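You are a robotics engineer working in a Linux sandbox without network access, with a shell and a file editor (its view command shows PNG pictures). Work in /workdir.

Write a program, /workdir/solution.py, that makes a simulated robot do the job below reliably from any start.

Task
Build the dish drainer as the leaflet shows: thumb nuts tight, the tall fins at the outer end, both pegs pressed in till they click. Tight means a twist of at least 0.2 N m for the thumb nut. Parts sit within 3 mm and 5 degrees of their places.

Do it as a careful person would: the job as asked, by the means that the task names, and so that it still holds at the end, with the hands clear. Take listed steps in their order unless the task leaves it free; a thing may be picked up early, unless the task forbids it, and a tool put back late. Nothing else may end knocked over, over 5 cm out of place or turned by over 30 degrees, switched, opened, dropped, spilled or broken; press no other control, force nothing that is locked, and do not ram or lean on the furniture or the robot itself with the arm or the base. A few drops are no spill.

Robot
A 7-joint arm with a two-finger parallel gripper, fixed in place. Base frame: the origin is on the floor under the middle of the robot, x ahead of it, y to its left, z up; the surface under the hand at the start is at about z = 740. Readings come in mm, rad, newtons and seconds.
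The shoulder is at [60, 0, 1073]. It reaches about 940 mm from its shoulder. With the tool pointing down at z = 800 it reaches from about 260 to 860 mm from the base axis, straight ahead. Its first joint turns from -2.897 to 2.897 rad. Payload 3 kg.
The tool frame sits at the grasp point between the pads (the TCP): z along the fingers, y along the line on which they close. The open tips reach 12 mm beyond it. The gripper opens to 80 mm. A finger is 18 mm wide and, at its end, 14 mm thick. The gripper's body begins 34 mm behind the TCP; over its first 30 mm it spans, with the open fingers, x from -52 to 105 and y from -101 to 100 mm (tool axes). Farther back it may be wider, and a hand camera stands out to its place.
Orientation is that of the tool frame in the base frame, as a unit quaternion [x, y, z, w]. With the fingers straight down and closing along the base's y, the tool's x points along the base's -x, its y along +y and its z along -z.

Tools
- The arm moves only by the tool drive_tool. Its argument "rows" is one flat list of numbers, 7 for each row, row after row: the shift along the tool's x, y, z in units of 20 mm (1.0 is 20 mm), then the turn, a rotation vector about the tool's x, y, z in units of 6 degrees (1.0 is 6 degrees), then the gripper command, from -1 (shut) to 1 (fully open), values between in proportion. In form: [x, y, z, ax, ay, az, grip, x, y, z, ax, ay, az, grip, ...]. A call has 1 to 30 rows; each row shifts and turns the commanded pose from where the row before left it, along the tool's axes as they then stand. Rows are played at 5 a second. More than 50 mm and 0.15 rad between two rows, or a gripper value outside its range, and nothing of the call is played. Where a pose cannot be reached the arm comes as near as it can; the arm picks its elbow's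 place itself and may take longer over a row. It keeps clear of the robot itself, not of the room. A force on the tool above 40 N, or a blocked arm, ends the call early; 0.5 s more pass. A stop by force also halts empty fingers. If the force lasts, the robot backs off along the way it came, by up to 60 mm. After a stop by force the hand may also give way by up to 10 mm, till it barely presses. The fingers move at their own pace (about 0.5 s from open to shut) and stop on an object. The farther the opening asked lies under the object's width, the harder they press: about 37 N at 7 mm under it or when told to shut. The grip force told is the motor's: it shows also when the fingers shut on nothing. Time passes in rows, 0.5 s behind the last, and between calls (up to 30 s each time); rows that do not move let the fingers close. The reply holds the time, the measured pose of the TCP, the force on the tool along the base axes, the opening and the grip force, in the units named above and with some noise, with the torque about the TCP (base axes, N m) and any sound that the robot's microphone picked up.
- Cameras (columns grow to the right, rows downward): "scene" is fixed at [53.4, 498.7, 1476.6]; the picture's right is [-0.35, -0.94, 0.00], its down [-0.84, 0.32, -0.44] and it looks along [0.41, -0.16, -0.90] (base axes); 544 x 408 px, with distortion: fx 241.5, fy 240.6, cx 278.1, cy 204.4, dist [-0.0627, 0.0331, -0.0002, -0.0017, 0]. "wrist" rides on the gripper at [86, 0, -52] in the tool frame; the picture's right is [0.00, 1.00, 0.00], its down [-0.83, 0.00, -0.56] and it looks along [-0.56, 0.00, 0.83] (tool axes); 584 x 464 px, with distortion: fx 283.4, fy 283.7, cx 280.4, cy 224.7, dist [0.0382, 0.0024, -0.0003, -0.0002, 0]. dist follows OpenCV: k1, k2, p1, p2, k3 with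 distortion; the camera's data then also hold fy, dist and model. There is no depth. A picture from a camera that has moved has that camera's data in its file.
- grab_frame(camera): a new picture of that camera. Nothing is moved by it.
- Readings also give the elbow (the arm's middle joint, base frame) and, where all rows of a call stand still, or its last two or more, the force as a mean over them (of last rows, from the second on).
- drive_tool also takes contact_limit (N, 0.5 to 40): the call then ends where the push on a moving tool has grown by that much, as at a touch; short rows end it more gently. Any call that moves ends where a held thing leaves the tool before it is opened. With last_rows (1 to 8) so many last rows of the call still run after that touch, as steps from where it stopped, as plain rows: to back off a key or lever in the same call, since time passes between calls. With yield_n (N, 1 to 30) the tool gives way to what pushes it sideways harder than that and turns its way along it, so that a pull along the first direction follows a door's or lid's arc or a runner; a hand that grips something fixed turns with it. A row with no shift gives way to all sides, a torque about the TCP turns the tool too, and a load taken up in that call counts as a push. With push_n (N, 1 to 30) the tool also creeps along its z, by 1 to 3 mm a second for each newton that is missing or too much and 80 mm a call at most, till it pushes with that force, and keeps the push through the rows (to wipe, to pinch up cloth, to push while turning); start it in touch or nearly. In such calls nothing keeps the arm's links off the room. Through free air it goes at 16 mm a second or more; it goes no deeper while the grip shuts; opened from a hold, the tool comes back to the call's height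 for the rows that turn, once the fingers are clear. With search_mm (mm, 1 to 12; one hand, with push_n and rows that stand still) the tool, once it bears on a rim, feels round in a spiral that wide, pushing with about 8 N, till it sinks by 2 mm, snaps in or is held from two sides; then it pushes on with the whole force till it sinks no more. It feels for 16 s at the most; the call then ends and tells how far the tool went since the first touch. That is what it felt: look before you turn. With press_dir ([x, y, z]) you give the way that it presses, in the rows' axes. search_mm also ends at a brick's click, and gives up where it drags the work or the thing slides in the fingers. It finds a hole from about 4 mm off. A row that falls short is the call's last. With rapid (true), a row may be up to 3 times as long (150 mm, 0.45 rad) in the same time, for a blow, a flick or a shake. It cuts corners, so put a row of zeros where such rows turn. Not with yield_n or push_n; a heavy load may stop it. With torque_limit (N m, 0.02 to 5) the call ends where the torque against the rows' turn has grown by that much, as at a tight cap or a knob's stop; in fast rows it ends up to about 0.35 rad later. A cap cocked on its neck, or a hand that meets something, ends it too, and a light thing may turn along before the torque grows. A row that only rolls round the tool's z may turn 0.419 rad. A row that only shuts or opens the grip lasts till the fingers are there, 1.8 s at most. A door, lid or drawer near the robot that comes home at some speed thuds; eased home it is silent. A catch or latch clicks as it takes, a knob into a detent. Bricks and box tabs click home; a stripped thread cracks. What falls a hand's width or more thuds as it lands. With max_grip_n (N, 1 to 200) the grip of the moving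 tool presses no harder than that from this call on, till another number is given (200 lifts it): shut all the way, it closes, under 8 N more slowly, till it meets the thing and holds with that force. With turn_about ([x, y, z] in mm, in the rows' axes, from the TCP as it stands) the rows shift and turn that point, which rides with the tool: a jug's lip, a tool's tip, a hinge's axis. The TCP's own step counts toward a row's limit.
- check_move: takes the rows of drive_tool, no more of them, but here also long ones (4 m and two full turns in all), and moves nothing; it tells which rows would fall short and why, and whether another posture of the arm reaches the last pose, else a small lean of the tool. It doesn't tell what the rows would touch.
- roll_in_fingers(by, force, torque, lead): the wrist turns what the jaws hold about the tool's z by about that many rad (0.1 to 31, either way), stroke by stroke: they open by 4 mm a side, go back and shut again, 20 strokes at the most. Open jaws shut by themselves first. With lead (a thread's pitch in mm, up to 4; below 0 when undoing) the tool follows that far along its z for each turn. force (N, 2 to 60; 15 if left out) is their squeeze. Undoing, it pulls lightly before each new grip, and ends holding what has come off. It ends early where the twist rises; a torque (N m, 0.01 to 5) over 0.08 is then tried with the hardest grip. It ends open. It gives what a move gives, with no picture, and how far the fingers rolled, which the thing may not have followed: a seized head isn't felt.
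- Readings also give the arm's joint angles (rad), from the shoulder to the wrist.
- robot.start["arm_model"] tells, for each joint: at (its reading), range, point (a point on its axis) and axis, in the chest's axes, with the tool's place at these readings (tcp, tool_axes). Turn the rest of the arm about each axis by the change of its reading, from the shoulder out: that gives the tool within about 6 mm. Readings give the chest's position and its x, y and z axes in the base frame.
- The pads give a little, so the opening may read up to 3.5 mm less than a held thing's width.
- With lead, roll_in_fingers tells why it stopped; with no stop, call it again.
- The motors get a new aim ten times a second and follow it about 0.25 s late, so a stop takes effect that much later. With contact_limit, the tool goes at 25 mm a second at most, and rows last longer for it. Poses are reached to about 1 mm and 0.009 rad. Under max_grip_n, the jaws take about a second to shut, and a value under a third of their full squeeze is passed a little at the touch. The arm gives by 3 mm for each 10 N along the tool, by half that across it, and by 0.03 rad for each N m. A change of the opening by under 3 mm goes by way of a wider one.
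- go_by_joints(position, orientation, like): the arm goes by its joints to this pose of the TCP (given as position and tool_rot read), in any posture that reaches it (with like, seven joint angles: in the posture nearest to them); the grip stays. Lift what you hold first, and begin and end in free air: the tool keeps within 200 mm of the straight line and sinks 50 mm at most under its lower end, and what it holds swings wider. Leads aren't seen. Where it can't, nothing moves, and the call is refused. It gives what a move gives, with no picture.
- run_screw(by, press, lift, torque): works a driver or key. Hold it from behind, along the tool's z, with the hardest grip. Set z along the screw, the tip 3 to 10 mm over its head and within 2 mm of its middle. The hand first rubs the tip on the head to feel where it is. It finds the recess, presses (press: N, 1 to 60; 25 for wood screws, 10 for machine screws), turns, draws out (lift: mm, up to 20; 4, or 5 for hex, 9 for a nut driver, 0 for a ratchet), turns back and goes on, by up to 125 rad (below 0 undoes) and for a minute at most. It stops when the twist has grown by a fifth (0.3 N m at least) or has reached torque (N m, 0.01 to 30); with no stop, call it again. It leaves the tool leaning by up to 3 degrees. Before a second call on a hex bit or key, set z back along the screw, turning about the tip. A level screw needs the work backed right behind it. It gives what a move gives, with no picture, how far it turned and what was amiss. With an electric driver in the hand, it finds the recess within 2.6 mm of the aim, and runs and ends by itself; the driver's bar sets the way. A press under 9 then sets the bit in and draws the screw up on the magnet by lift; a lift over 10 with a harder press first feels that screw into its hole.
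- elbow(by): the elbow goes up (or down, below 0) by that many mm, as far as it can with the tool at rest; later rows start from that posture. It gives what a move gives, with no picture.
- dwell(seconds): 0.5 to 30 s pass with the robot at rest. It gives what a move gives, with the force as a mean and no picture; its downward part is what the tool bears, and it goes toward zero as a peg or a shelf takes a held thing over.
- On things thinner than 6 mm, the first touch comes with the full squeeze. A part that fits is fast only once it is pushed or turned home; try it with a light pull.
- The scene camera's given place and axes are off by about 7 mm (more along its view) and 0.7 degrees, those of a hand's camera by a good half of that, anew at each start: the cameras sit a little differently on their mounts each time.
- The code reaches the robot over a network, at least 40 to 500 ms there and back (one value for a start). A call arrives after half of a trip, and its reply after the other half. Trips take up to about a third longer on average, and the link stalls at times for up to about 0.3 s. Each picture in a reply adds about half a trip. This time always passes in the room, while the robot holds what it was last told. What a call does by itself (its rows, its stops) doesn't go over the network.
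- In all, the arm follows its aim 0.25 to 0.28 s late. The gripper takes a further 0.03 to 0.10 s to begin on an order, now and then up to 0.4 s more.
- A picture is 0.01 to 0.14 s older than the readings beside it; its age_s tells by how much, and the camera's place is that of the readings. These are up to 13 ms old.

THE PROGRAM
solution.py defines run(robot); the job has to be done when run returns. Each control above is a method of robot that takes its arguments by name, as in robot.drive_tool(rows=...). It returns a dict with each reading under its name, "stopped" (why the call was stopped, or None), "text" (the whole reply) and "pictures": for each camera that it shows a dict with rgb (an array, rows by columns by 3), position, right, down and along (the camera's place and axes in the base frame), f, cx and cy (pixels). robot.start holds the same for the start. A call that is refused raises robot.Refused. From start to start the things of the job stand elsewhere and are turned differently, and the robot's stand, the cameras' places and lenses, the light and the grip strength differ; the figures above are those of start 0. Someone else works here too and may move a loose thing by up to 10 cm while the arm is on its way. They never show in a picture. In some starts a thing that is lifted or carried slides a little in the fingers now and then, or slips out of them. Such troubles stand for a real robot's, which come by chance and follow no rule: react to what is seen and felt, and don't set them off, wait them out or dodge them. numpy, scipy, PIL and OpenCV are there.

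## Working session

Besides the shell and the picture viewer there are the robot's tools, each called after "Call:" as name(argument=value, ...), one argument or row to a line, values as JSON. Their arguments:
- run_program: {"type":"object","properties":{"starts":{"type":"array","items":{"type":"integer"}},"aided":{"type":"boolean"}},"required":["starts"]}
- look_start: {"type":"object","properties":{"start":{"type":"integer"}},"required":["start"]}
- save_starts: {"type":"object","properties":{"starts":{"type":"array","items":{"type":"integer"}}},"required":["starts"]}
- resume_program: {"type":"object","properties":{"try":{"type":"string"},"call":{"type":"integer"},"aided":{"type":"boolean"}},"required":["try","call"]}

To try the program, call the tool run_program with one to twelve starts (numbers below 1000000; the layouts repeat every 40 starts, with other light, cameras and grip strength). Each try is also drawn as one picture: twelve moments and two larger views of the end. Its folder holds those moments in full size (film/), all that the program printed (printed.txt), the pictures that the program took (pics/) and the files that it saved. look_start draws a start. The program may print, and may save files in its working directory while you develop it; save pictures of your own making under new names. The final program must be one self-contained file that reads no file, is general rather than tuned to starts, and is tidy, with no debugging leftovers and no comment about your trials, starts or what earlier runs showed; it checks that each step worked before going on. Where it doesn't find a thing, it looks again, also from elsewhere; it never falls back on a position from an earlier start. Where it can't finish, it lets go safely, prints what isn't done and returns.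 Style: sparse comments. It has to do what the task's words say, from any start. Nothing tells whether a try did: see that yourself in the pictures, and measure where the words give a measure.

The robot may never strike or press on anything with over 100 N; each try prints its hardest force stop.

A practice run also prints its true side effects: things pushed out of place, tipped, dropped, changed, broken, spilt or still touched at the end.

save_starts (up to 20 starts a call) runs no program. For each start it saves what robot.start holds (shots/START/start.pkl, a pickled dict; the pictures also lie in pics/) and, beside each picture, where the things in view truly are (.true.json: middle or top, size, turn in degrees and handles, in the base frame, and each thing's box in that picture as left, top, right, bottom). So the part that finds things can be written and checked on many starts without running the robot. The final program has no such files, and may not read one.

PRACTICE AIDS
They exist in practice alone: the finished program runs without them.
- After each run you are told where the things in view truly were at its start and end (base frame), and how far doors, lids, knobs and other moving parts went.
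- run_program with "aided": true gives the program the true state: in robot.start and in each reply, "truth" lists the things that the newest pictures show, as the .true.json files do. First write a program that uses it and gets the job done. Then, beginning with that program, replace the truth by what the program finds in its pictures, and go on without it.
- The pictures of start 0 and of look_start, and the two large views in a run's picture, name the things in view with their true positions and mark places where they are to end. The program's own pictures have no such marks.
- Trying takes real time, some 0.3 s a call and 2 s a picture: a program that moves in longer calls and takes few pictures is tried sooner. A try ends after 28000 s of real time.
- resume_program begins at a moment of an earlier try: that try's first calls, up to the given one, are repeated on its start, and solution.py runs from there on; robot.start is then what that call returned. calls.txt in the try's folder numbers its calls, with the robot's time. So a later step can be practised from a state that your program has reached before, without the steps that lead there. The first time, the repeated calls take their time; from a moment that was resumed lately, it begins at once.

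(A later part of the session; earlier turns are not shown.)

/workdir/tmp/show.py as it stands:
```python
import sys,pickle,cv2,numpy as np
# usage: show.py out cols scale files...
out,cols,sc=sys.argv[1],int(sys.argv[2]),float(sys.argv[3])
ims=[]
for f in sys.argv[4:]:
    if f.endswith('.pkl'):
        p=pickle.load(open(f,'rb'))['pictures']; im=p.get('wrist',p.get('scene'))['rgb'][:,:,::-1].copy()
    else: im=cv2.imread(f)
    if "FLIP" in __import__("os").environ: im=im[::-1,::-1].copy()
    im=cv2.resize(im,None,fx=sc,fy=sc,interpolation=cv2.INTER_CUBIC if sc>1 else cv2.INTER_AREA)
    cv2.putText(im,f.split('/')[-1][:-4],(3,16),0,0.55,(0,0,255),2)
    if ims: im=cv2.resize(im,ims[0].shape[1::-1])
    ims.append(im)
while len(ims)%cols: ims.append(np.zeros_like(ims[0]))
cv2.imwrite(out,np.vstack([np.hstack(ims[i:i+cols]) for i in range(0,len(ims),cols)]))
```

```bash
cd /workdir; ls -la --time-style=full-iso runs/00[89]*/{printed.txt,solution.py,log.pkl}; python3 - <<'E'
import pickle,glob,numpy as np
from scipy.spatial.transform import Rotation as Rot
for f in sorted(glob.glob('runs/00[89]*/log.pkl'))[:1]:
    L=pickle.load(open(f,'rb')); p0=L[0][1];R0=L[0][2]
    for t,cp,cR,p,R,q,ts in L: print(t,np.round(cp-p0,2),np.round(p-p0,1),np.round(np.degrees(Rot.from_matrix(R@R0.T).as_rotvec()),2),np.round((np.array(q)-L[0][5])*1000).astype(int))
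E
```

```text
-rw-r--r-- 1 agent agent 34065 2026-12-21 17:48:36.894101030 +0000 runs/008_start0/log.pkl
-rw-r--r-- 1 agent agent     0 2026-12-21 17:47:37.603437350 +0000 runs/008_start0/printed.txt
-rw-r--r-- 1 agent agent  2816 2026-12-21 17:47:37.242863490 +0000 runs/008_start0/solution.py
-rw-r--r-- 1 agent agent 34065 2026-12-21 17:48:37.398860788 +0000 runs/008_start3/log.pkl
-rw-r--r-- 1 agent agent     0 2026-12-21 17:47:39.612390280 +0000 runs/008_start3/printed.txt
-rw-r--r-- 1 agent agent  2816 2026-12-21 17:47:39.261667631 +0000 runs/008_start3/solution.py
go [0. 0. 0.] [ 2.3 -2.1 -0.4] [-0.1  -0.05 -0.28] [0 0 0 0 0 0 0]
x [0.25 0.   0.  ] [ 2.4 -2.3 -0.3] [-0.1  -0.05 -0.28] [ 0 -2  0  1  0 -2  0]
x [0.5 0.  0. ] [ 1.7 -1.  -0.1] [-0.1  -0.05 -0.28] [ 2  0  2 -2  0  0  4]
x [0.75 0.   0.  ] [ 0.9 -0.6 -0.2] [-0.1  -0.05 -0.28] [ 2 -2  4  0  0 -2  5]
x [1. 0. 0.] [ 1.1  0.2 -0.1] [-0.1  -0.05 -0.28] [ 2  2  4 -4  0  0  5]
x [1.25 0.   0.  ] [1.1 0.2 0. ] [-0.1  -0.05 -0.28] [ 2  2  4 -2  0  0  5]
x [1.5 0.  0. ] [ 2.  -0.3 -0.2] [-0.1  -0.05 -0.28] [ 2  3  2 -4  0  0  4]
x [1.75 0.   0.  ] [ 2.  -0.3 -0.2] [-0.1  -0.05 -0.28] [ 2  3  2 -4  0  0  5]
x [2. 0. 0.] [ 2.  -0.3 -0.2] [-0.1  -0.05 -0.28] [ 2  3  2 -4  0  0  5]
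x [2.25 0.   0.  ] [ 2.4  0.9 -0.2] [-0.1  -0.05 -0.28] [ 2  5  4 -7 -1  0  5]
x [2.5 0.  0. ] [ 2.4  0.8 -0.1] [-0.1  -0.05 -0.28] [ 2  5  4 -7 -1  0  5]
x [2.75 0.   0.  ] [3.5 0.4 0. ] [-0.1  -0.05 -0.28] [ 0  7  2 -9 -1  2  4]
x [3. 0. 0.] [ 5.1  1.2 -0.1] [-0.1  -0.05 -0.28] [  0  10   2 -14  -3   2   4]
x [3.25 0.   0.  ] [ 4.4  0.  -0.4] [-0.1  -0.05 -0.28] [ 0  7  2 -9 -1  0  4]
x [3.5 0.  0. ] [ 4.4  0.  -0.3] [-0.1  -0.05 -0.28] [  0   9   2 -11  -1   2   4]
x [3.75 0.   0.  ] [ 4.4  0.  -0.3] [-0.1  -0.05 -0.28] [  0   9   2 -11  -1   2   4]
x [4. 0. 0.] [ 4.4  0.  -0.3] [-0.1  -0.05 -0.28] [  0   9   2 -11  -1   2   4]
x [4.25 0.   0.  ] [ 4.4  0.  -0.3] [-0.1  -0.05 -0.28] [  0   9   2 -11  -1   2   4]
x [4.5 0.  0. ] [ 4.8  1.  -0.1] [-0.1  -0.05 -0.28] [  0  10   2 -14  -3   2   4]
x [4.75 0.   0.  ] [ 4.8  1.  -0.1] [-0.1  -0.05 -0.28] [  0  10   2 -13  -3   2   4]
x [5. 0. 0.] [ 5.8  0.5 -0.2] [-0.1  -0.05 -0.28] [  0  12   2 -14  -3   2   4]
-x [4.75 0.   0.  ] [ 5.8  0.5 -0.2] [-0.1  -0.05 -0.28] [  0  12   2 -14  -3   2   4]
-x [4.5 0.  0. ] [ 5.8  0.5 -0.2] [-0.1  -0.05 -0.28] [  0  12   2 -14  -3   2   4]
-x [4.25 0.   0.  ] [ 5.4 -0.4 -0.1] [-0.1  -0.05 -0.28] [ -2   9   0 -11  -1   2   2]
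-x [4. 0. 0.] [ 4.5  0.2 -0.3] [-0.1  -0.05 -0.28] [  0   9   2 -11  -1   2   4]
-x [3.75 0.   0.  ] [ 4.5  0.1 -0.3] [-0.1  -0.05 -0.28] [  0   9   2 -11  -1   2   4]
-x [3.5 0.  0. ] [ 3.5  0.4 -0.3] [-0.1  -0.05 -0.28] [ 0  7  2 -9 -1  0  4]
-x [3.25 0.   0.  ] [ 3.5  0.4 -0.3] [-0.1  -0.05 -0.28] [ 0  7  2 -9 -1  2  4]
-x [3. 0. 0.] [ 3.5  0.4 -0.3] [-0.1  -0.05 -0.28] [ 0  7  2 -9 -1  2  4]
-x [2.75 0.   0.  ] [ 3.5  0.4 -0.3] [-0.1  -0.05 -0.28] [ 0  7  2 -9 -1  2  4]
-x [2.5 0.  0. ] [ 3.5  0.4 -0.3] [-0.1  -0.05 -0.28] [ 0  7  2 -9 -1  2  4]
-x [2.25 0.   0.  ] [ 3.5  0.4 -0.3] [-0.1  -0.05 -0.28] [ 0  7  2 -9 -1  2  4]
-x [2. 0. 0.] [ 3.5  0.4 -0.3] [-0.1  -0.05 -0.28] [ 0  7  2 -9 -1  2  4]
z2 [ 2.  0. -2.] [ 3.1 -0.6 -2.1] [-0.1  -0.05 -0.28] [ 0  7  2 -4 -1 -5  4]
z2 [ 2.  0. -4.] [ 1.9 -0.2 -3.4] [-0.1  -0.05 -0.28] [ 2  7  4  0 -1 -9  5]
z2 [ 2.  0. -6.] [ 1.9 -0.1 -5.6] [-0.1  -0.05 -0.28] [  2  10   4   1  -3 -14   7]
z2 [ 2.  0. -8.] [ 2.  -0.2 -7.7] [-0.1  -0.05 -0.28] [  2  14   4   5  -3 -19   7]
z2 [  2.   0. -10.] [ 1.9 -0.2 -9.9] [-0.1  -0.05 -0.28] [  0  17   4   7  -5 -26   9]
z2 [  2.   0. -12.] [  2.5   1.  -11.4] [-0.1  -0.05 -0.28] [  2  23   4   3  -7 -28  11]
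z2 [  2.   0. -14.] [  2.4   0.8 -13.3] [-0.1  -0.05 -0.28] [  2  26   5   7  -8 -33  11]
z2 [  2.   0. -16.] [  2.6   0.8 -15.5] [-0.1  -0.05 -0.28] [  2  30   5   8  -8 -38  12]
z2 [  2.   0. -18.] [  2.5   0.8 -17.4] [-0.1  -0.05 -0.28] [  2  33   5  10 -10 -43  12]
z2 [  2.   0. -20.] [  1.1   0.4 -19.5] [-0.1  -0.05 -0.28] [  2  33   5  17 -10 -50  14]
z2 [  2.   0. -22.] [  2.5  -0.3 -22. ] [-0.1  -0.05 -0.28] [  0  40   5  17 -12 -56  12]
z2 [  2.   0. -24.] [  2.2  -0.2 -24.1] [-0.1  -0.05 -0.28] [  0  43   5  19 -13 -61  14]
z8 [  2.   0. -32.] [  3.1  -0.7 -32.4] [-0.1  -0.05 -0.28] [ -2  57   4  26 -19 -84  16]
z8 [  2.   0. -40.] [  2.3   0.1 -40.7] [-0.1  -0.05 -0.28] [   0   73    5   33  -24 -103   23]
z8 [  2.   0. -48.] [  2.8   0.3 -47.9] [-0.1  -0.05 -0.28] [   0   87    5   36  -31 -122   26]
z8 [  2.   0. -56.] [  2.6   0.2 -56.4] [-0.1  -0.05 -0.28] [   0  103    5   41  -38 -143   32]
z8 [  2.   0. -64.] [  1.8   0.7 -63.5] [-0.1  -0.05 -0.28] [   2  119    5   47  -43 -160   39]
z8 [  2.   0. -72.] [  2.2  -0.6 -71.9] [-0.1  -0.05 -0.28] [   0  133    4   54  -50 -183   40]
z8y [  2.   0. -64.] [  2.6   0.3 -63.3] [-0.1  -0.05 -0.28] [  -2  117    5   47  -43 -162   35]
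z8y [  2.   0. -56.] [  2.5   0.2 -55.5] [-0.1  -0.05 -0.28] [  -2  101    7   41  -36 -141   30]
z8y [  2.   0. -48.] [  2.5   0.  -48. ] [-0.1  -0.05 -0.28] [  -4   87    7   38  -31 -124   26]
z8y [  2.   0. -40.] [  2.5  -0.6 -40.1] [-0.1  -0.05 -0.28] [  -4   71    7   33  -24 -103   21]
z8y [  2.   0. -32.] [  2.6  -0.5 -32. ] [-0.1  -0.05 -0.28] [ -4  56   9  26 -19 -82  18]
z8y [  2.   0. -24.] [  2.5  -0.6 -23.9] [-0.1  -0.05 -0.28] [ -5  42   9  19 -13 -63  12]
xy [  2.25   0.   -24.  ] [  2.4  -0.6 -24.1] [-0.1  -0.05 -0.28] [ -5  42   9  19 -13 -63  12]
xy [  2.5   0.  -24. ] [  2.4  -0.6 -24.1] [-0.1  -0.05 -0.28] [ -5  42   9  19 -13 -63  12]
xy [  2.75   0.   -24.  ] [  2.4  -0.6 -24.1] [-0.1  -0.05 -0.28] [ -5  42   9  19 -13 -63  12]
xy [  3.   0. -24.] [  3.9  -0.1 -24.2] [-0.1  -0.05 -0.28] [ -5  47   9  15 -15 -61  12]
xy [  3.25   0.   -24.  ] [  3.8  -0.1 -24.2] [-0.1  -0.05 -0.28] [ -5  45   9  15 -15 -61  12]
xy [  3.5   0.  -24. ] [  3.8  -0.1 -24.2] [-0.1  -0.05 -0.28] [ -5  45   9  15 -15 -61  12]
xy [  3.75   0.   -24.  ] [  3.9  -0.1 -24.2] [-0.1  -0.05 -0.28] [ -5  45   9  15 -15 -61  12]
xy [  4.   0. -24.] [  3.8  -0.1 -24.2] [-0.1  -0.05 -0.28] [ -5  45   9  15 -15 -61  12]
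xc [  4.25   0.   -24.  ] [  5.2   0.6 -23.4] [-0.1  -0.05 -0.28] [ -5  49   7  10 -15 -57  12]
xc [  4.5   0.  -24. ] [  4.9  -0.5 -23.2] [-0.1  -0.05 -0.28] [ -7  45   7  14 -15 -59  11]
xc [  4.75   0.   -24.  ] [  4.9  -0.5 -23.2] [-0.1  -0.05 -0.28] [ -7  45   7  14 -15 -57  11]
xc [  5.   0. -24.] [  4.9  -0.5 -23.2] [-0.1  -0.05 -0.28] [ -7  45   7  14 -15 -57  11]
xc [  5.25   0.   -24.  ] [  5.    0.7 -23.3] [-0.1  -0.05 -0.28] [ -5  49   7  10 -15 -57  12]
xc [  5.5   0.  -24. ] [  6.   -0.1 -23.4] [-0.1  -0.05 -0.28] [ -7  49   7   8 -15 -57  11]
xc [  5.75   0.   -24.  ] [  6.    0.  -23.3] [-0.1  -0.05 -0.28] [ -7  49   7   8 -15 -57  11]
xc [  6.   0. -24.] [  6.    0.  -23.3] [-0.1  -0.05 -0.28] [ -7  49   7   8 -15 -57  11]
rz [  6.   0. -24.] [  7.   -0.4 -24.3] [-0.1  -0.05  0.23] [ -9  52   5   8 -17 -59   2]
rz [  6.   0. -24.] [  7.3   0.7 -23.1] [-0.1  -0.05  0.23] [ -7  52   7   3 -17 -56   2]
rz [  6.   0. -24.] [  6.1   0.2 -23.2] [-0.1  -0.05  0.23] [ -7  49   7   8 -15 -57   2]
rz [  6.   0. -24.] [  7.1  -0.3 -24.2] [-0.1  -0.05  0.75] [ -9  52   7   8 -17 -59  -7]
rz [  6.   0. -24.] [  7.2  -0.2 -24.1] [-0.1  -0.05  0.75] [ -9  52   7   8 -17 -59  -7]
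rz [  6.   0. -24.] [  7.2  -0.2 -24.1] [-0.1  -0.05  0.75] [ -9  52   7   8 -17 -59  -7]
rz [  6.   0. -24.] [  7.2  -0.2 -24.1] [-0.1  -0.05  0.75] [ -9  52   7   8 -17 -59  -7]
rz [  6.   0. -24.] [  6.1   0.4 -23.1] [-0.1  -0.05  1.26] [ -7  49   7   8 -15 -57 -16]
rz [  6.   0. -24.] [  6.2   0.3 -23.1] [-0.1  -0.05  1.26] [ -7  49   7   8 -15 -57 -16]
rz [  6.   0. -24.] [  6.2   0.3 -23.1] [-0.1  -0.05  1.26] [ -7  49   7   8 -15 -57 -16]
rz [  6.   0. -24.] [  6.2   0.4 -23.1] [-0.1  -0.05  1.67] [ -7  49   7   8 -15 -57 -24]
rz [  6.   0. -24.] [  6.3   0.1 -24.3] [-0.1  -0.05  1.67] [ -7  50   7   8 -17 -59 -23]
```

```bash
cd /workdir; python3 - <<'E'
import pickle,numpy as np,glob
from scipy.spatial.transform import Rotation as Rot
np.set_printoptions(suppress=True,precision=4,linewidth=200)
for s in range(0,12):
    st=pickle.load(open(f'shots/{s}/start.pkl','rb')); p=st['pictures']['wrist']; m=st['arm_model']
    Rt=np.array(m['tool_axes']).T
    Rc=np.column_stack([p['right'],p['down'],p['along']])
    print(s,Rt.T@(p['position']-st['position']),(Rt.T@Rc).T.ravel(),p['f'],p['fy'],p['cx'],p['cy'],p['dist'][:2],np.degrees(Rot.from_matrix(Rt.T@Rot.from_quat(st['tool_rot']).as_matrix()).as_rotvec()).round(2))
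for f in sorted(glob.glob('runs/007*/c?.pkl')):
    st=pickle.load(open(f,'rb')); p=st['pictures']['wrist']
    Rt=Rot.from_quat(st['tool_rot']).as_matrix();Rc=np.column_stack([p['right'],p['down'],p['along']])
    print(Rt.T@(p['position']-st['position']),(Rt.T@Rc).T.ravel())
for s in (0,1,2):
    m=pickle.load(open(f'shots/{s}/start.pkl','rb'))['arm_model']; print(m['range'])
E
python3 - <<'E'
import pickle,cv2,numpy as np
ims=[]
for n in ('c9','g40','g75','g100'):
    im=pickle.load(open(f'/workdir/runs/007_start0/{n}.pkl','rb'))['pictures']['wrist']['rgb'][:,:,::-1]
    x=(130 if n!='c9' else 290)
    im=np.clip(255*(im/255.)**0.7,0,255).astype(np.uint8)
    ims.append(cv2.resize(im[284:,x:x+294],None,fx=2.5,fy=2.5,interpolation=cv2.INTER_CUBIC)[::-1,::-1])
cv2.imwrite('/workdir/tmp/v.png',np.vstack([np.hstack(ims[:2]),np.hstack(ims[2:])]))
E
```

```text
0 [ 86.0157  -1.2139 -52.5741] [-0.0007  1.     -0.0005 -0.827  -0.0009 -0.5621 -0.5621  0.      0.827 ] 283.4 283.7 280.4 224.7 [0.0382 0.0024] [-0.01 -0.02 -0.01]
1 [ 85.9053  -1.4    -52.6914] [ 0.0006  1.      0.0004 -0.827   0.0007 -0.5621 -0.5621  0.      0.827 ] 283.4 283.7 280.4 224.7 [0.0382 0.0024] [ 0.   -0.01  0.  ]
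2 [ 85.8881   0.9406 -52.2525] [ 0.0005  1.     -0.001  -0.8272 -0.0002 -0.5619 -0.5619  0.0011  0.8273] 283.4 283.7 280.4 224.7 [0.0382 0.0024] [ 0.02  0.02 -0.03]
3 [ 85.3057  -0.8659 -52.9915] [ 0.0009  1.      0.0012 -0.827   0.0015 -0.5623 -0.5623 -0.0005  0.827 ] 283.4 283.7 280.4 224.7 [0.0382 0.0024] [-0.   -0.01  0.02]
4 [ 85.4001   0.9967 -52.6999] [-0.0007  1.     -0.002  -0.8269 -0.0017 -0.5623 -0.5623  0.0013  0.8269] 283.4 283.7 280.4 224.7 [0.0382 0.0024] [ 0.01 -0.   -0.01]
5 [ 87.2999   0.5983 -52.2001] [ 0.0006  1.     -0.0002 -0.8277  0.0004 -0.5611 -0.5611  0.0006  0.8277] 283.4 283.7 280.4 224.7 [0.0382 0.0024] [-0.01  0.    0.01]
6 [ 85.6158  -0.5072 -52.5742] [ 0.0003  1.     -0.001  -0.8273 -0.0004 -0.5618 -0.5618  0.001   0.8273] 283.4 283.7 280.4 224.7 [0.0382 0.0024] [-0.02 -0.02  0.01]
7 [ 85.5894   0.7053 -52.817 ] [-0.0002  1.     -0.0012 -0.8272 -0.0008 -0.5618 -0.5618  0.0009  0.8272] 283.4 283.7 280.4 224.7 [0.0382 0.0024] [0.01 0.01 0.  ]
8 [ 85.4948  -0.6915 -52.5086] [ 0.0012  1.     -0.0009 -0.8267  0.0005 -0.5628 -0.5628  0.0013  0.8267] 283.4 283.7 280.4 224.7 [0.0382 0.0024] [0.   0.01 0.01]
9 [ 85.0053  -0.2    -52.7915] [ 0.      1.     -0.0023 -0.8268 -0.0013 -0.5626 -0.5626  0.0019  0.8268] 283.4 283.7 280.4 224.7 [0.0382 0.0024] [ 0.   -0.01  0.  ]
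10 [ 86.6051  -1.4139 -52.7912] [-0.      1.     -0.     -0.8262  0.     -0.5633 -0.5633  0.      0.8262] 283.4 283.7 280.4 224.7 [0.0382 0.0024] [-0.01 -0.01 -0.01]
11 [ 86.6  -1.1 -52.6] [-0.0008  1.     -0.0017 -0.8268 -0.0016 -0.5624 -0.5624  0.0009  0.8268] 283.4 283.7 280.4 224.7 [0.0382 0.0024] [0. 0. 0.]
[ 87.3126  -0.8594 -52.5154] [-0.0007  1.      0.0008 -0.8266 -0.0001 -0.5627 -0.5627 -0.001   0.8266]
[ 85.8678  -1.0265 -52.4989] [ 0.0006  1.     -0.002  -0.8273 -0.0006 -0.5618 -0.5618  0.0019  0.8272]
[ 85.8694  -0.5078 -52.5269] [-0.0008  1.     -0.0019 -0.8269 -0.0017 -0.5622 -0.5622  0.001   0.827 ]
[ 87.166   -0.82   -52.2671] [-0.001   1.     -0.0016 -0.8269 -0.0017 -0.5624 -0.5624  0.0006  0.8269]
[ 87.4579   0.3287 -52.3609] [-0.0017  1.      0.0008 -0.826  -0.0009 -0.5635 -0.5635 -0.0018  0.8261]
[ 87.5254   0.9272 -52.1115] [-0.0014  1.      0.0011 -0.826  -0.0005 -0.5636 -0.5636 -0.0017  0.8261]
[ 87.1394  -1.0221 -52.6728] [ 0.0006  1.0001 -0.     -0.8271  0.0003 -0.562  -0.5621  0.0004  0.8271]
[ 87.315   -0.9993 -52.1314] [-0.0002  1.     -0.0018 -0.8265 -0.0012 -0.563  -0.563   0.0014  0.8265]
[ 87.2659  -0.6917 -52.239 ] [-0.0009  1.     -0.0001 -0.8266 -0.0008 -0.5628 -0.5627 -0.0004  0.8266]
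[ 86.274   -0.2162 -52.1636] [-0.0012  1.     -0.001  -0.8273 -0.0015 -0.5618 -0.5617  0.0002  0.8273]
[[-2.86234, 2.86234], [-1.72788, 1.72788], [-2.86234, 2.86234], [0.10472, 3.03687], [-2.86234, 2.86234], [-0.57596, 3.12414], [-3.64774, 2.07694]]
[[-2.86234, 2.86234], [-1.72788, 1.72788], [-2.86234, 2.86234], [0.10472, 3.03687], [-2.86234, 2.86234], [-0.57596, 3.12414], [-3.64774, 2.07694]]
[[-2.86234, 2.86234], [-1.72788, 1.72788], [-2.86234, 2.86234], [0.10472, 3.03687], [-2.86234, 2.86234], [-0.57596, 3.12414], [-3.64774, 2.07694]]
```

View /workdir/tmp/v.png

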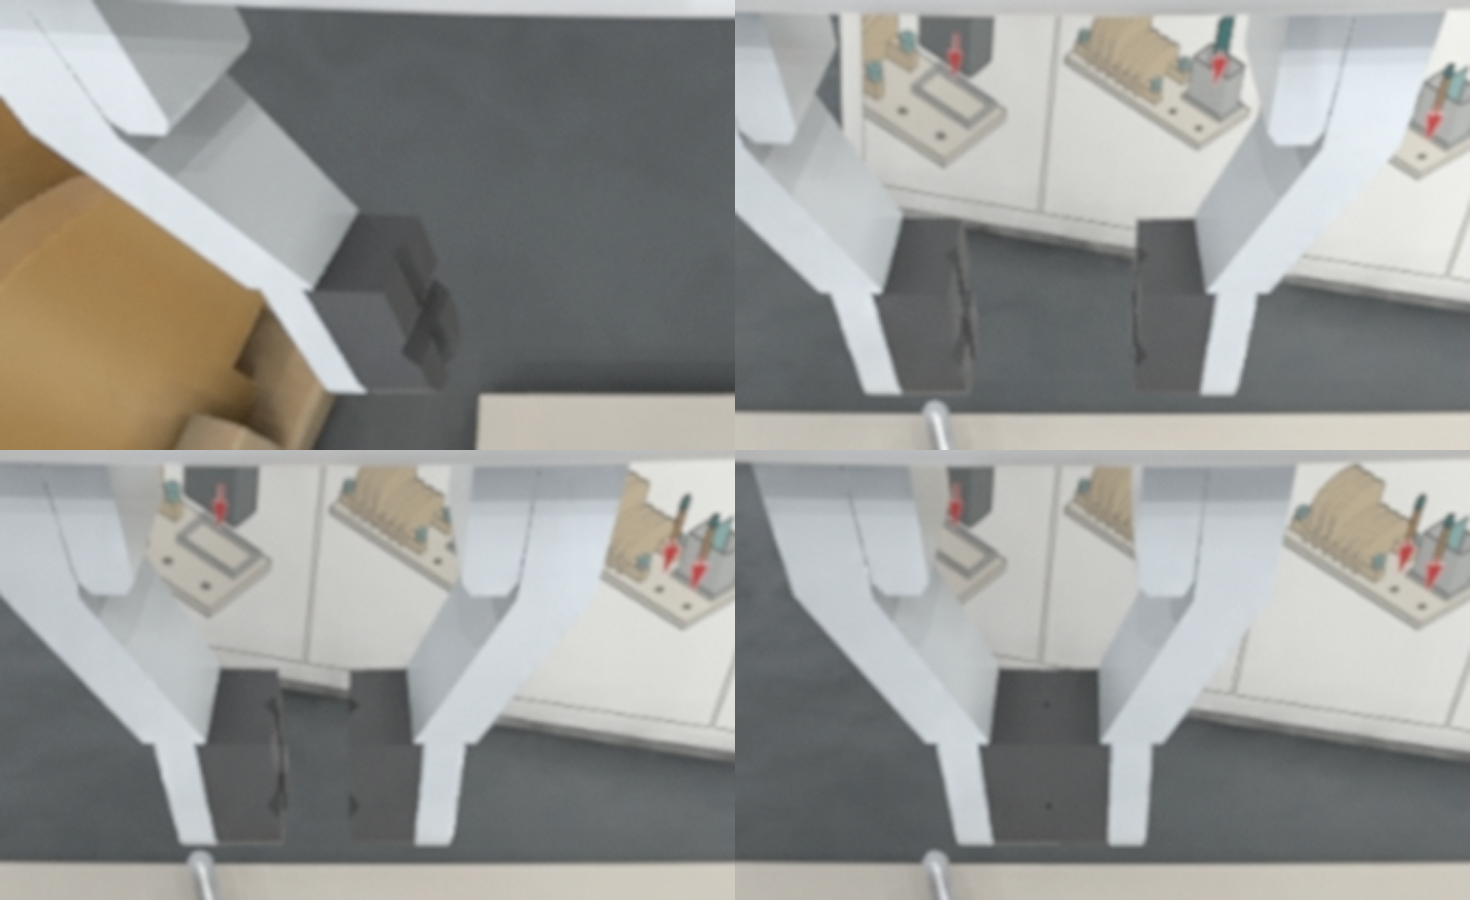

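```bash
cd /workdir; cat > tmp/ortho.py <<'E'
import pickle,cv2,numpy as np
def proj(p,P):
    Rc=np.column_stack([p['right'],p['down'],p['along']]); X=(P-p['position'])@Rc
    x=X[...,0]/X[...,2];y=X[...,1]/X[...,2];r=x*x+y*y;k1,k2,p1,p2,k3=p['dist']
    s=1+k1*r+k2*r*r
    return np.stack([p['f']*(x*s+2*p1*x*y+p2*(r+2*x*x))+p['cx'],p['fy']*(y*s+2*p2*x*y+p1*(r+2*y*y))+p['cy']],-1)
def ortho(f,o,ex,ey,xr,yr,sc=4,grid=10):
    p=pickle.load(open(f,'rb'))['pictures']['wrist']
    xs=np.arange(xr[0],xr[1],1/sc);ys=np.arange(yr[1],yr[0],-1/sc)
    P=np.array(o,float)+xs[None,:,None]*ex+ys[:,None,None]*ey
    uv=proj(p,P).astype(np.float32)
    im=cv2.remap(p['rgb'][:,:,::-1].copy(),uv[...,0],uv[...,1],cv2.INTER_CUBIC)
    ov=im.copy()
    for x in range(int(np.ceil(xr[0]/grid))*grid,xr[1],grid):
        c=int((x-xr[0])*sc); cv2.line(ov,(c,0),(c,im.shape[0]),(255,255,0),1)
        if x%(2*grid)==0: cv2.putText(im,str(x),(c-8,10),0,0.35,(0,0,255),1)
    for y in range(int(np.ceil(yr[0]/grid))*grid,yr[1],grid):
        c=int((yr[1]-y)*sc); cv2.line(ov,(0,c),(im.shape[1],c),(255,255,0),1)
        if y%(2*grid)==0: cv2.putText(im,str(y),(0,c+4),0,0.35,(0,0,255),1)
    return cv2.addWeighted(im,0.8,ov,0.2,0)
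def U(d): return np.array([np.cos(np.radians(d)),np.sin(np.radians(d)),0])
Z=np.array([0,0,1.])
E
python3 - <<'E'
import sys; sys.path.insert(0,'tmp')
from ortho import *
a=ortho('runs/007_start0/c3.pkl',[415,458,757],U(143),U(233),(-205,205),(-90,90))
b=ortho('runs/006_start0/fin3.pkl',np.array([229,667,748])+U(-56)*5,U(34),Z,(-75,75),(-15,75),sc=6)
c=ortho('runs/006_start0/fin3.pkl',np.array([210,695,748])+U(-56)*5,U(34),Z,(-75,75),(20,110),sc=6)
bc=np.hstack([b,c]); a=np.pad(a,((0,0),(0,bc.shape[1]-a.shape[1]),(0,0)))
cv2.imwrite('tmp/v.png',np.vstack([a,bc]))
E
```

```text
(no output)
```

View /workdir/tmp/v.png

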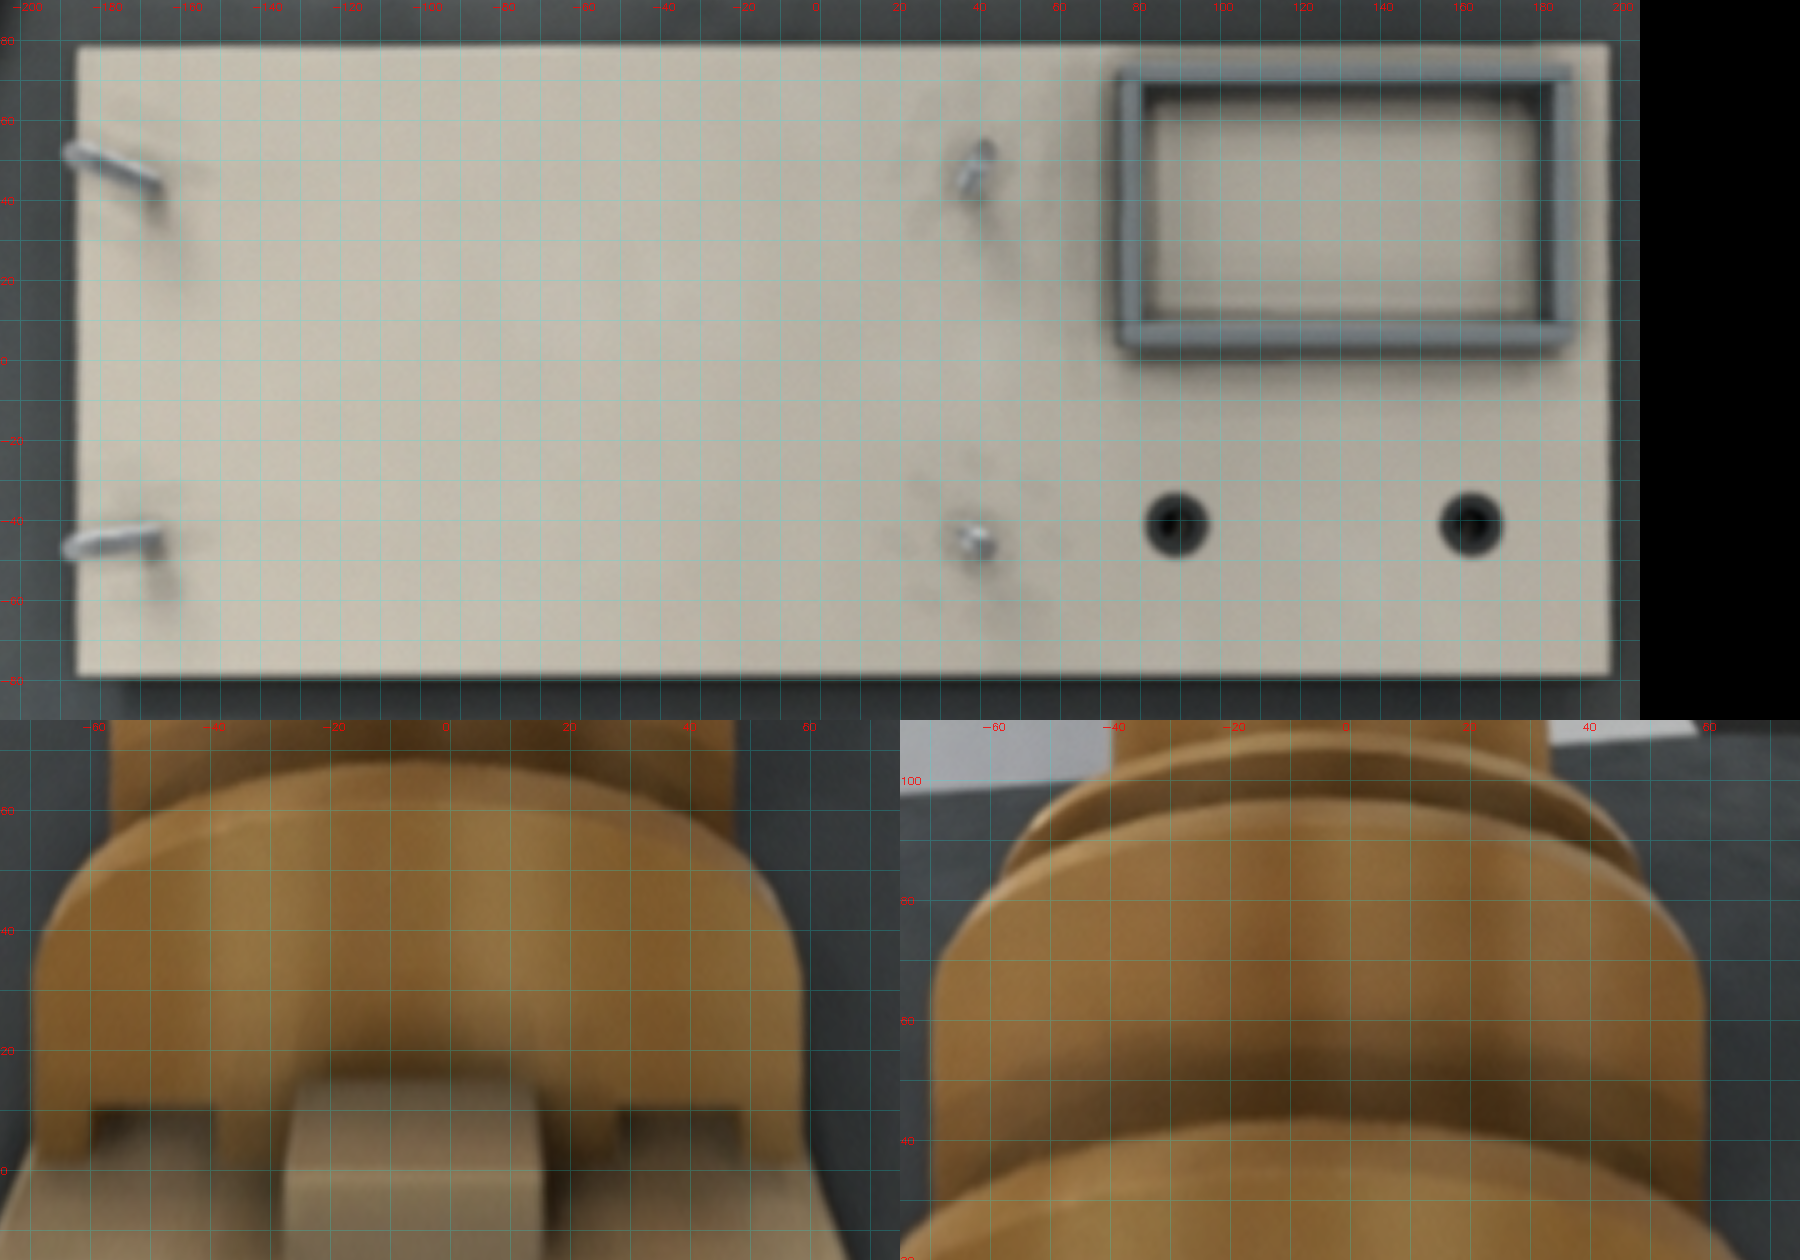

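```bash
mkdir -p /workdir/src; cd /workdir; cat > tmp/meas.py <<'E'
import pickle,cv2,numpy as np,glob
from scipy.spatial.transform import Rotation as Rot
np.set_printoptions(suppress=True,precision=3,linewidth=200)
def T(x=0,y=0,z=0,yaw=0,rx=0,ry=0):
    M=np.eye(4); M[:3,:3]=Rot.from_euler('xyz',[rx,ry,yaw],degrees=True).as_matrix(); M[:3,3]=x,y,z; return M
def exp(v):
    M=np.eye(4); M[:3,:3]=Rot.from_rotvec(np.radians(v[3:6])).as_matrix(); M[:3,3]=v[:3]; return M
def ap(M,P): return P@M[:3,:3].T+M[:3,3]
inv=np.linalg.inv
MOUNT=np.eye(4); s,c=0.5623,0.8269; n=np.hypot(s,c); s/=n;c/=n
MOUNT[:3,:3]=np.array([[0,1,0],[-c,0,-s],[-s,0,c]]).T; MOUNT[:3,3]=86.3,0,-52.5
COUNTS={}
class Shape:
    def __init__(s,name,step=4): s.P=[];s.D=[];s.solids=[];s.cyls=[];s.step=step;s.name=name;s.k=0;s.tag=[]
    def cnt(s,n):
        s.k+=1; return COUNTS.setdefault((s.name,s.k),n)
    def line(s,a,b,m=1.0):
        a,b=np.array(a,float),np.array(b,float);L=np.linalg.norm(b-a);d=(b-a)/L;n=s.cnt(max(1,int(round(L/s.step))))
        m=min(m,L/3);t=m+(L-2*m)*(np.arange(n)+.5)/n
        s.P.append(a+t[:,None]*d);s.D.append(np.tile(d,(n,1)))
    def loop(s,pts,m=1.0):
        for i in range(len(pts)): s.line(pts[i-1],pts[i],m)
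    def circle(s,x,y,z,r,n=16):
        a=np.arange(n)*2*np.pi/n
        s.P.append(np.c_[x+r*np.cos(a),y+r*np.sin(a),z+0*a]);s.D.append(np.c_[-np.sin(a),np.cos(a),0*a])
    def solid(s,x0,x1,y0,y1,z0,z1):
        s.solids.append((np.vstack([np.eye(3),-np.eye(3)]),np.array([x1,y1,z1,-x0,-y0,-z0],float)))
    def rect(s,x0,x1,y0,y1,z,m=1.0): s.loop([(x0,y0,z),(x1,y0,z),(x1,y1,z),(x0,y1,z)],m)
    def box(s,x0,x1,y0,y1,z0,z1,bottom=True,m=1.0):
        s.solid(x0,x1,y0,y1,z0,z1);s.rect(x0,x1,y0,y1,z1,m)
        if bottom:s.rect(x0,x1,y0,y1,z0,m)
    def cyl(s,x,y,r,z0,z1,n=5):
        s.cyls.append((x,y,r,z0,z1,n));a=np.arange(8)*np.pi/4;N=np.c_[np.cos(a),np.sin(a),0*a]
        s.solids.append((np.vstack([N,[0,0,1],[0,0,-1]]),np.r_[N@[x,y,0]+r*.92,z1,-z0]))
    def edges(s,eye):
        P,D=list(s.P),list(s.D)
        for x,y,r,z0,z1,n in s.cyls:
            d=eye[:2]-[x,y];b=np.arctan2(d[1],d[0]);h=np.arccos(min(1,r/np.hypot(*d)))
            for a in (b-h,b+h):
                z=z0+(z1-z0)*(np.arange(n)+.5)/n
                P.append(np.c_[np.full(n,x+r*np.cos(a)),np.full(n,y+r*np.sin(a)),z]);D.append(np.tile([0,0,1.],(n,1)))
        return np.vstack(P),np.vstack(D)
def blocked(P,eye,solids,grow):
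    out=np.zeros(len(P),bool);d=eye-P
    for N,o in solids:
        num=o+grow-P@N.T;den=d@N.T
        with np.errstate(divide='ignore',invalid='ignore'): t=num/den
        lo=np.maximum(np.where(den<0,t,-1).max(1),0);hi=np.minimum(np.where(den>=0,t,2).min(1),1)
        out|=lo<hi
    return out
def fingers(w):
    f=Shape('f')
    for sg in(1,-1):
        for y0,y1,z0,z1 in((0,15,-8,12),(7,22,-15,-6),(7,27,-45,-15)):
            a,b=sorted((sg*(w/2+y0),sg*(w/2+y1)));f.solid(-10,10,a,b,z0,z1)
    return f
class View:
    def __init__(s,f,mode='cam',lin=False):
        o=pickle.load(open(f,'rb'));p=s.p=o['pictures']['wrist'];s.f=f
        s.rgb=p['rgb'];im=p['rgb'].astype(np.float32)
        if lin: im=255*(im/255)**lin
        s.img=cv2.GaussianBlur(im,(0,0),0.7)
        C=np.eye(4);C[:3,:3]=Rot.from_matrix(np.column_stack([p['right'],p['down'],p['along']])).as_matrix();C[:3,3]=p['position']
        M=np.eye(4);M[:3,:3]=Rot.from_quat(o['tool_rot']).as_matrix();M[:3,3]=o['position']
        s.read=M; s.tool=M if mode=='tool' else C@inv(MOUNT);s.w=o['grip_width']
    def proj(s,X):
        p=s.p;z=np.maximum(X[:,2],1);x=X[:,0]/z;y=X[:,1]/z;r=np.minimum(x*x+y*y,4);k1,k2,p1,p2,k3=p['dist'];q=1+k1*r+k2*r*r
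        return np.c_[p['f']*(x*q+2*p1*x*y+p2*(r+2*x*x))+p['cx'],p['fy']*(y*q+2*p2*x*y+p1*(r+2*y*y))+p['cy']]
    def find(s,uv,n,reach):
        t=np.arange(-reach-1.5,reach+1.51,0.5);tan=np.c_[-n[:,1],n[:,0]];prof=0
        for k in(-1,0,1):
            q=(uv[:,None]+t[None,:,None]*n[:,None]+k*tan[:,None]).astype(np.float32)
            prof=prof+cv2.remap(s.img,q[...,0],q[...,1],cv2.INTER_CUBIC,borderMode=cv2.BORDER_REPLICATE)/3
        g=np.linalg.norm(prof[:,4:]-prof[:,:-4],axis=2)/2;t=t[2:-2]
        pk=(g[:,1:-1]>=g[:,:-2])&(g[:,1:-1]>g[:,2:])
        sc=np.where(pk,np.sqrt(g[:,1:-1])*np.exp(-.5*(t[1:-1]/(0.7*reach))**2),0);i=sc.argmax(1)+1;r=np.arange(len(uv))
        a,b,c=g[r,i-1],g[r,i],g[r,i+1]
        return t[i]+0.25*(a-c)/np.minimum(a-2*b+c,-1e-6),np.where(sc.max(1)>0,b,0)
def solve(views,build,x,free,reaches=(10,8,6,4,3,2,2),thr=3,draw=None,sc=1,verbose=True):
    """build(x)-> list of (shape,pose,use); x dict incl. c0..c5"""
    def cam(v,x): return v.tool@MOUNT@exp([x['c%d'%i] for i in range(6)])
    def pts(v,B,x):
        C=cam(v,x);out=[]
        for sh,M,use in B:
            if use:
                P,D=sh.edges(ap(inv(M),C[:3,3]));out.append((ap(M,P),D@M[:3,:3].T,len(out)))
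        return np.vstack([o[0] for o in out]),np.vstack([o[1] for o in out]),C
    for reach in reaches:
        B=build(x);A=[]
        for v in views:
            P,D,C=pts(v,B,x);X=ap(inv(C),P);uv=v.proj(X);d=v.proj(ap(inv(C),P+D*.5))-uv;L=np.linalg.norm(d,axis=1)
            n=np.c_[-d[:,1],d[:,0]]/np.maximum(L,1e-9)[:,None]
            ok=(X[:,2]>20)&(uv[:,0]>4)&(uv[:,0]<579)&(uv[:,1]>4)&(uv[:,1]<450)&(L*X[:,2]/283>0.12)
            for sh,M,use in B: Mi=inv(M);ok&=~blocked(ap(Mi,P),ap(Mi,C[:3,3]),sh.solids,-0.15 if use else 1)
            Mi=inv(v.tool);ok&=~blocked(ap(Mi,P),ap(Mi,C[:3,3]),fingers(v.w).solids,2)
            idx=np.where(ok)[0]
            if not len(idx): A.append((idx,np.zeros((0,2)),np.zeros((0,2)),np.zeros(0),np.zeros((0,2))));continue
            off,g=v.find(uv[idx],n[idx],reach);k=g>thr;allp=uv[idx];idx=idx[k]
            A.append((idx,uv[idx]+off[k,None]*n[idx],n[idx],np.minimum(g[k]/12,1),allp))
        def res(x):
            B=build(x);o=[]
            for v,(idx,q,n,w,_) in zip(views,A):
                P,D,C=pts(v,B,x);o.append(((v.proj(ap(inv(C),P[idx]))-q)*n).sum(1))
            return o
        w0=np.concatenate([a[3] for a in A]);r=np.concatenate(res(x))
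        J=np.column_stack([(np.concatenate(res({**x,k:x[k]+0.01}))-r)/0.01 for k in free]);dx=np.zeros(len(free))
        for it in range(12):
            e=r+J@dx;w=w0/(1+(e/max(0.4,reach/5))**2)**2
            H=J.T@(J*w[:,None])+1e-2*np.eye(len(free));dx=-np.linalg.solve(H,J.T@(w*r))
        x={**x,**{k:x[k]+d for k,d in zip(free,dx)}}
    rs=res(x);r=np.concatenate(rs)
    if verbose:
        sd=np.sqrt(np.diag(inv(H)))*0.4
        print('n',len(r),'med',np.median(abs(r)).round(3),'per view',np.array([np.median(abs(a)) if len(a) else 0 for a in rs]).round(2))
        print(' '.join(f'{k}={x[k]:.2f}({s:.2f})' for k,s in zip(free,sd)))
    if draw:
        for i,(v,a,e) in enumerate(zip(views,A,rs)):
            im=cv2.resize(v.rgb[:,:,::-1].copy(),None,fx=2,fy=2,interpolation=cv2.INTER_CUBIC)
            for p in a[4]: cv2.circle(im,tuple(np.round((p*2+.5)*16).astype(int)),16,(255,0,255),-1,cv2.LINE_AA,4)
            for p,ee in zip(a[1],e): cv2.circle(im,tuple(np.round((p*2+.5)*16).astype(int)),16,(0,255,0) if abs(ee)<.5 else (0,0,255),-1,cv2.LINE_AA,4)
            cv2.imwrite(f'tmp/{draw}{i}.png',im)
    return x
E
cat > tmp/m_slab.py <<'E'
import sys; sys.path.insert(0,'tmp')
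from meas import *
def slab(x):
    s=Shape('slab',5); h=x['h']
    s.box(-x['L']/2,x['L']/2,-x['W']/2,x['W']/2,-h,0,bottom=False)
    for sx in ('s0','s1'):
        for sy in (1,-1): s.cyl(x[sx],sy*x['sy'],x['sr'],4,30)
    for k in ('k0','k1'): s.circle(x[k],x['ky'],x['kz'],x['kr']); s.circle(x[k],x['ky'],x['kz'],x['ki'],8)
    fx,fy,a,b,t,fh=[x[k] for k in 'fx fy fa fb ft fh'.split()]
    s.rect(fx-a,fx+a,fy-b,fy+b,fh,2); s.rect(fx-a-t,fx+a+t,fy-b-t,fy+b+t,fh,2)
    s.solid(fx-a-t,fx-a,fy-b-t,fy+b+t,0,fh);s.solid(fx+a,fx+a+t,fy-b-t,fy+b+t,0,fh);s.solid(fx-a,fx+a,fy-b-t,fy-b,0,fh);s.solid(fx-a,fx+a,fy+b,fy+b+t,0,fh)
    return s
def build(x): return [(slab(x),T(x['x'],x['y'],x['z'],x['yaw'],x['rx'],x['ry']),True)]
x0=dict(x=415,y=458,z=756,yaw=143,rx=0,ry=0,L=390,W=160,h=16,s0=-174,s1=32,sy=45,sr=3,k0=85,k1=160,ky=-42,kz=0,kr=8.2,ki=4,fx=127,fy=39,fa=51,fb=30,ft=5,fh=10,**{'c%d'%i:0 for i in range(6)})
C=['c%d'%i for i in range(6)]
if __name__=='__main__':
  for mode,lin in (('cam',0),('tool',0),('cam',2.2)):
    V=[View(f'runs/007_start0/c{i}.pkl',mode,lin) for i in range(15)]
    x=solve(V[:9],build,x0,C+['x','y','z','yaw'],reaches=(12,10,8,5),verbose=False)
    x=solve(V,build,x,[k for k in x if k not in('h',)],reaches=(5,4,3,2,2,2),draw='d' if mode=='cam' and not lin else None)
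E
time python3 tmp/m_slab.py
```

```text
n 5068 med 0.178 per view [0.17 0.15 0.09 0.16 0.22 0.17 0.22 0.16 0.14 0.26 0.12 0.23 0.2  0.28 0.26]
x=414.82(0.02) y=457.60(0.02) z=757.21(0.03) yaw=143.02(0.01) rx=-0.09(0.02) ry=0.01(0.01) L=390.22(0.06) W=160.50(0.04) s0=-175.90(0.07) s1=31.76(0.06) sy=45.07(0.04) sr=3.02(0.03) k0=84.94(0.05) k1=159.95(0.05) ky=-42.09(0.04) kz=0.17(0.08) kr=8.04(0.02) ki=4.42(0.04) fx=129.57(0.03) fy=38.27(0.02) fa=50.98(0.03) fb=30.04(0.02) ft=4.90(0.02) fh=8.67(0.05) c0=-5.52(0.03) c1=0.65(0.04) c2=-6.29(0.06) c3=0.01(0.01) c4=-0.08(0.01) c5=0.02(0.01)
n 5068 med 0.237 per view [0.31 0.22 0.15 0.37 0.26 0.22 0.29 0.11 0.33 0.54 0.26 0.24 0.2  0.14 0.18]
x=414.56(0.02) y=458.10(0.02) z=757.36(0.04) yaw=143.07(0.01) rx=-0.05(0.02) ry=-0.06(0.01) L=390.26(0.06) W=160.49(0.04) s0=-175.60(0.07) s1=32.20(0.06) sy=44.99(0.04) sr=3.02(0.03) k0=85.10(0.05) k1=160.05(0.05) ky=-42.20(0.05) kz=-0.00(0.08) kr=7.99(0.03) ki=4.45(0.05) fx=129.77(0.03) fy=38.09(0.03) fa=50.97(0.03) fb=30.04(0.02) ft=4.81(0.03) fh=8.56(0.05) c0=-5.85(0.04) c1=0.69(0.04) c2=-6.55(0.06) c3=0.08(0.01) c4=-0.02(0.01) c5=0.06(0.01)
n 5002 med 0.132 per view [0.11 0.1  0.08 0.13 0.11 0.11 0.19 0.14 0.1  0.2  0.12 0.15 0.18 0.1  0.27]
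x=414.83(0.02) y=457.52(0.02) z=757.08(0.03) yaw=143.01(0.01) rx=-0.08(0.02) ry=-0.04(0.01) L=389.52(0.05) W=159.77(0.04) s0=-175.65(0.07) s1=32.04(0.07) sy=44.96(0.04) sr=3.11(0.03) k0=84.94(0.04) k1=159.89(0.05) ky=-42.11(0.04) kz=0.25(0.07) kr=8.40(0.02) ki=4.65(0.07) fx=129.34(0.03) fy=38.22(0.02) fa=51.04(0.03) fb=30.13(0.02) ft=4.71(0.03) fh=8.90(0.05) c0=-5.67(0.03) c1=0.65(0.04) c2=-6.05(0.05) c3=0.02(0.01) c4=-0.05(0.01) c5=0.04(0.01)
real	0m8.393s
user	0m10.030s
sys	0m0.315s
```

```bash
cd /workdir; cat > tmp/m2.py <<'E'
import sys; sys.path.insert(0,'tmp')
from m_slab import *
V=[View(f'runs/007_start0/c{i}.pkl','cam',1.6) for i in range(15)]
x=solve(V[:9],build,x0,C+['x','y','z','yaw'],reaches=(12,10,8,5),verbose=False)
x=solve(V,build,x,[k for k in x if k not in('h','rx','ry')],reaches=(5,4,3,2,2,2))
pickle.dump(x,open('tmp/x_slab.pkl','wb'))
for v in V:
    y=solve([v],build,x,['c0','c1','c2'],reaches=(3,2),verbose=False)
    d=np.array([y[k]-x[k] for k in C[:3]])
    D=inv(v.tool)@v.read
    print('fit',(v.tool@MOUNT)[:3,:3]@d,'read-cam',v.read[:3,3]-v.tool[:3,3],np.degrees(v.tool[:3,:3]@Rot.from_matrix(D[:3,:3]).as_rotvec()))
E
python3 tmp/m2.py; python3 tmp/show.py tmp/v.png 2 0.75 tmp/d9.png tmp/d14.png tmp/d6.png tmp/d12.png
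```

```text
n 5044 med 0.148 per view [0.12 0.12 0.07 0.12 0.16 0.11 0.19 0.14 0.12 0.24 0.12 0.21 0.17 0.23 0.28]
x=414.82(0.02) y=457.61(0.02) z=757.12(0.03) yaw=143.01(0.01) L=389.86(0.05) W=160.16(0.04) s0=-175.83(0.06) s1=31.81(0.06) sy=45.04(0.04) sr=3.05(0.03) k0=84.90(0.04) k1=159.89(0.05) ky=-42.06(0.04) kz=0.29(0.07) kr=8.23(0.02) ki=4.55(0.05) fx=129.45(0.03) fy=38.30(0.02) fa=50.98(0.03) fb=30.07(0.02) ft=4.84(0.02) fh=8.79(0.05) c0=-5.56(0.03) c1=0.71(0.04) c2=-6.14(0.05) c3=0.03(0.01) c4=-0.07(0.01) c5=0.04(0.01)
fit [ 0.     0.113 -0.137] read-cam [-0.175  1.364 -0.054] [0.002 0.052 0.04 ]
fit [-0.035  0.042 -0.017] read-cam [-0.288  0.92   0.047] [-0.115 -0.02  -0.032]
fit [ 0.065 -0.083  0.023] read-cam [-0.039  0.633  0.094] [-0.076  0.047  0.071]
fit [-0.199  0.092 -0.305] read-cam [-0.144  1.185 -0.235] [-0.031 -0.036  0.094]
fit [ 0.116 -0.052 -0.192] read-cam [-0.3    1.048  0.009] [-0.096  0.014  0.099]
fit [-0.002  0.01  -0.094] read-cam [-0.484  1.301 -0.051] [-0.12  -0.021  0.061]
fit [ 0.043  0.193 -0.119] read-cam [-0.262  1.267  0.156] [ 0.017 -0.006 -0.03 ]
fit [ 0.148  0.071 -0.042] read-cam [-0.204  1.344 -0.205] [-0.101 -0.055  0.016]
fit [ 0.084  0.018 -0.024] read-cam [0.088 1.189 0.295] [-0.006  0.011  0.059]
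fit [0.102 0.022 0.233] read-cam [-0.103  0.3    0.356] [ 0.018 -0.044  0.084]
fit [-0.029 -0.005 -0.07 ] read-cam [-0.49   1.075 -0.356] [-0.031  0.043 -0.03 ]
fit [-0.181 -0.035  0.189] read-cam [-0.104  0.784  0.253] [-0.008  0.011 -0.005]
fit [-0.072  0.108 -0.016] read-cam [-0.373  1.148  0.045] [ 0.038 -0.038  0.092]
fit [-0.001  0.008  0.356] read-cam [-0.158  1.14   0.108] [-0.084  0.036  0.042]
fit [-0.154 -0.089 -0.217] read-cam [-0.277  0.719 -0.126] [-0.019 -0.     0.092]
```

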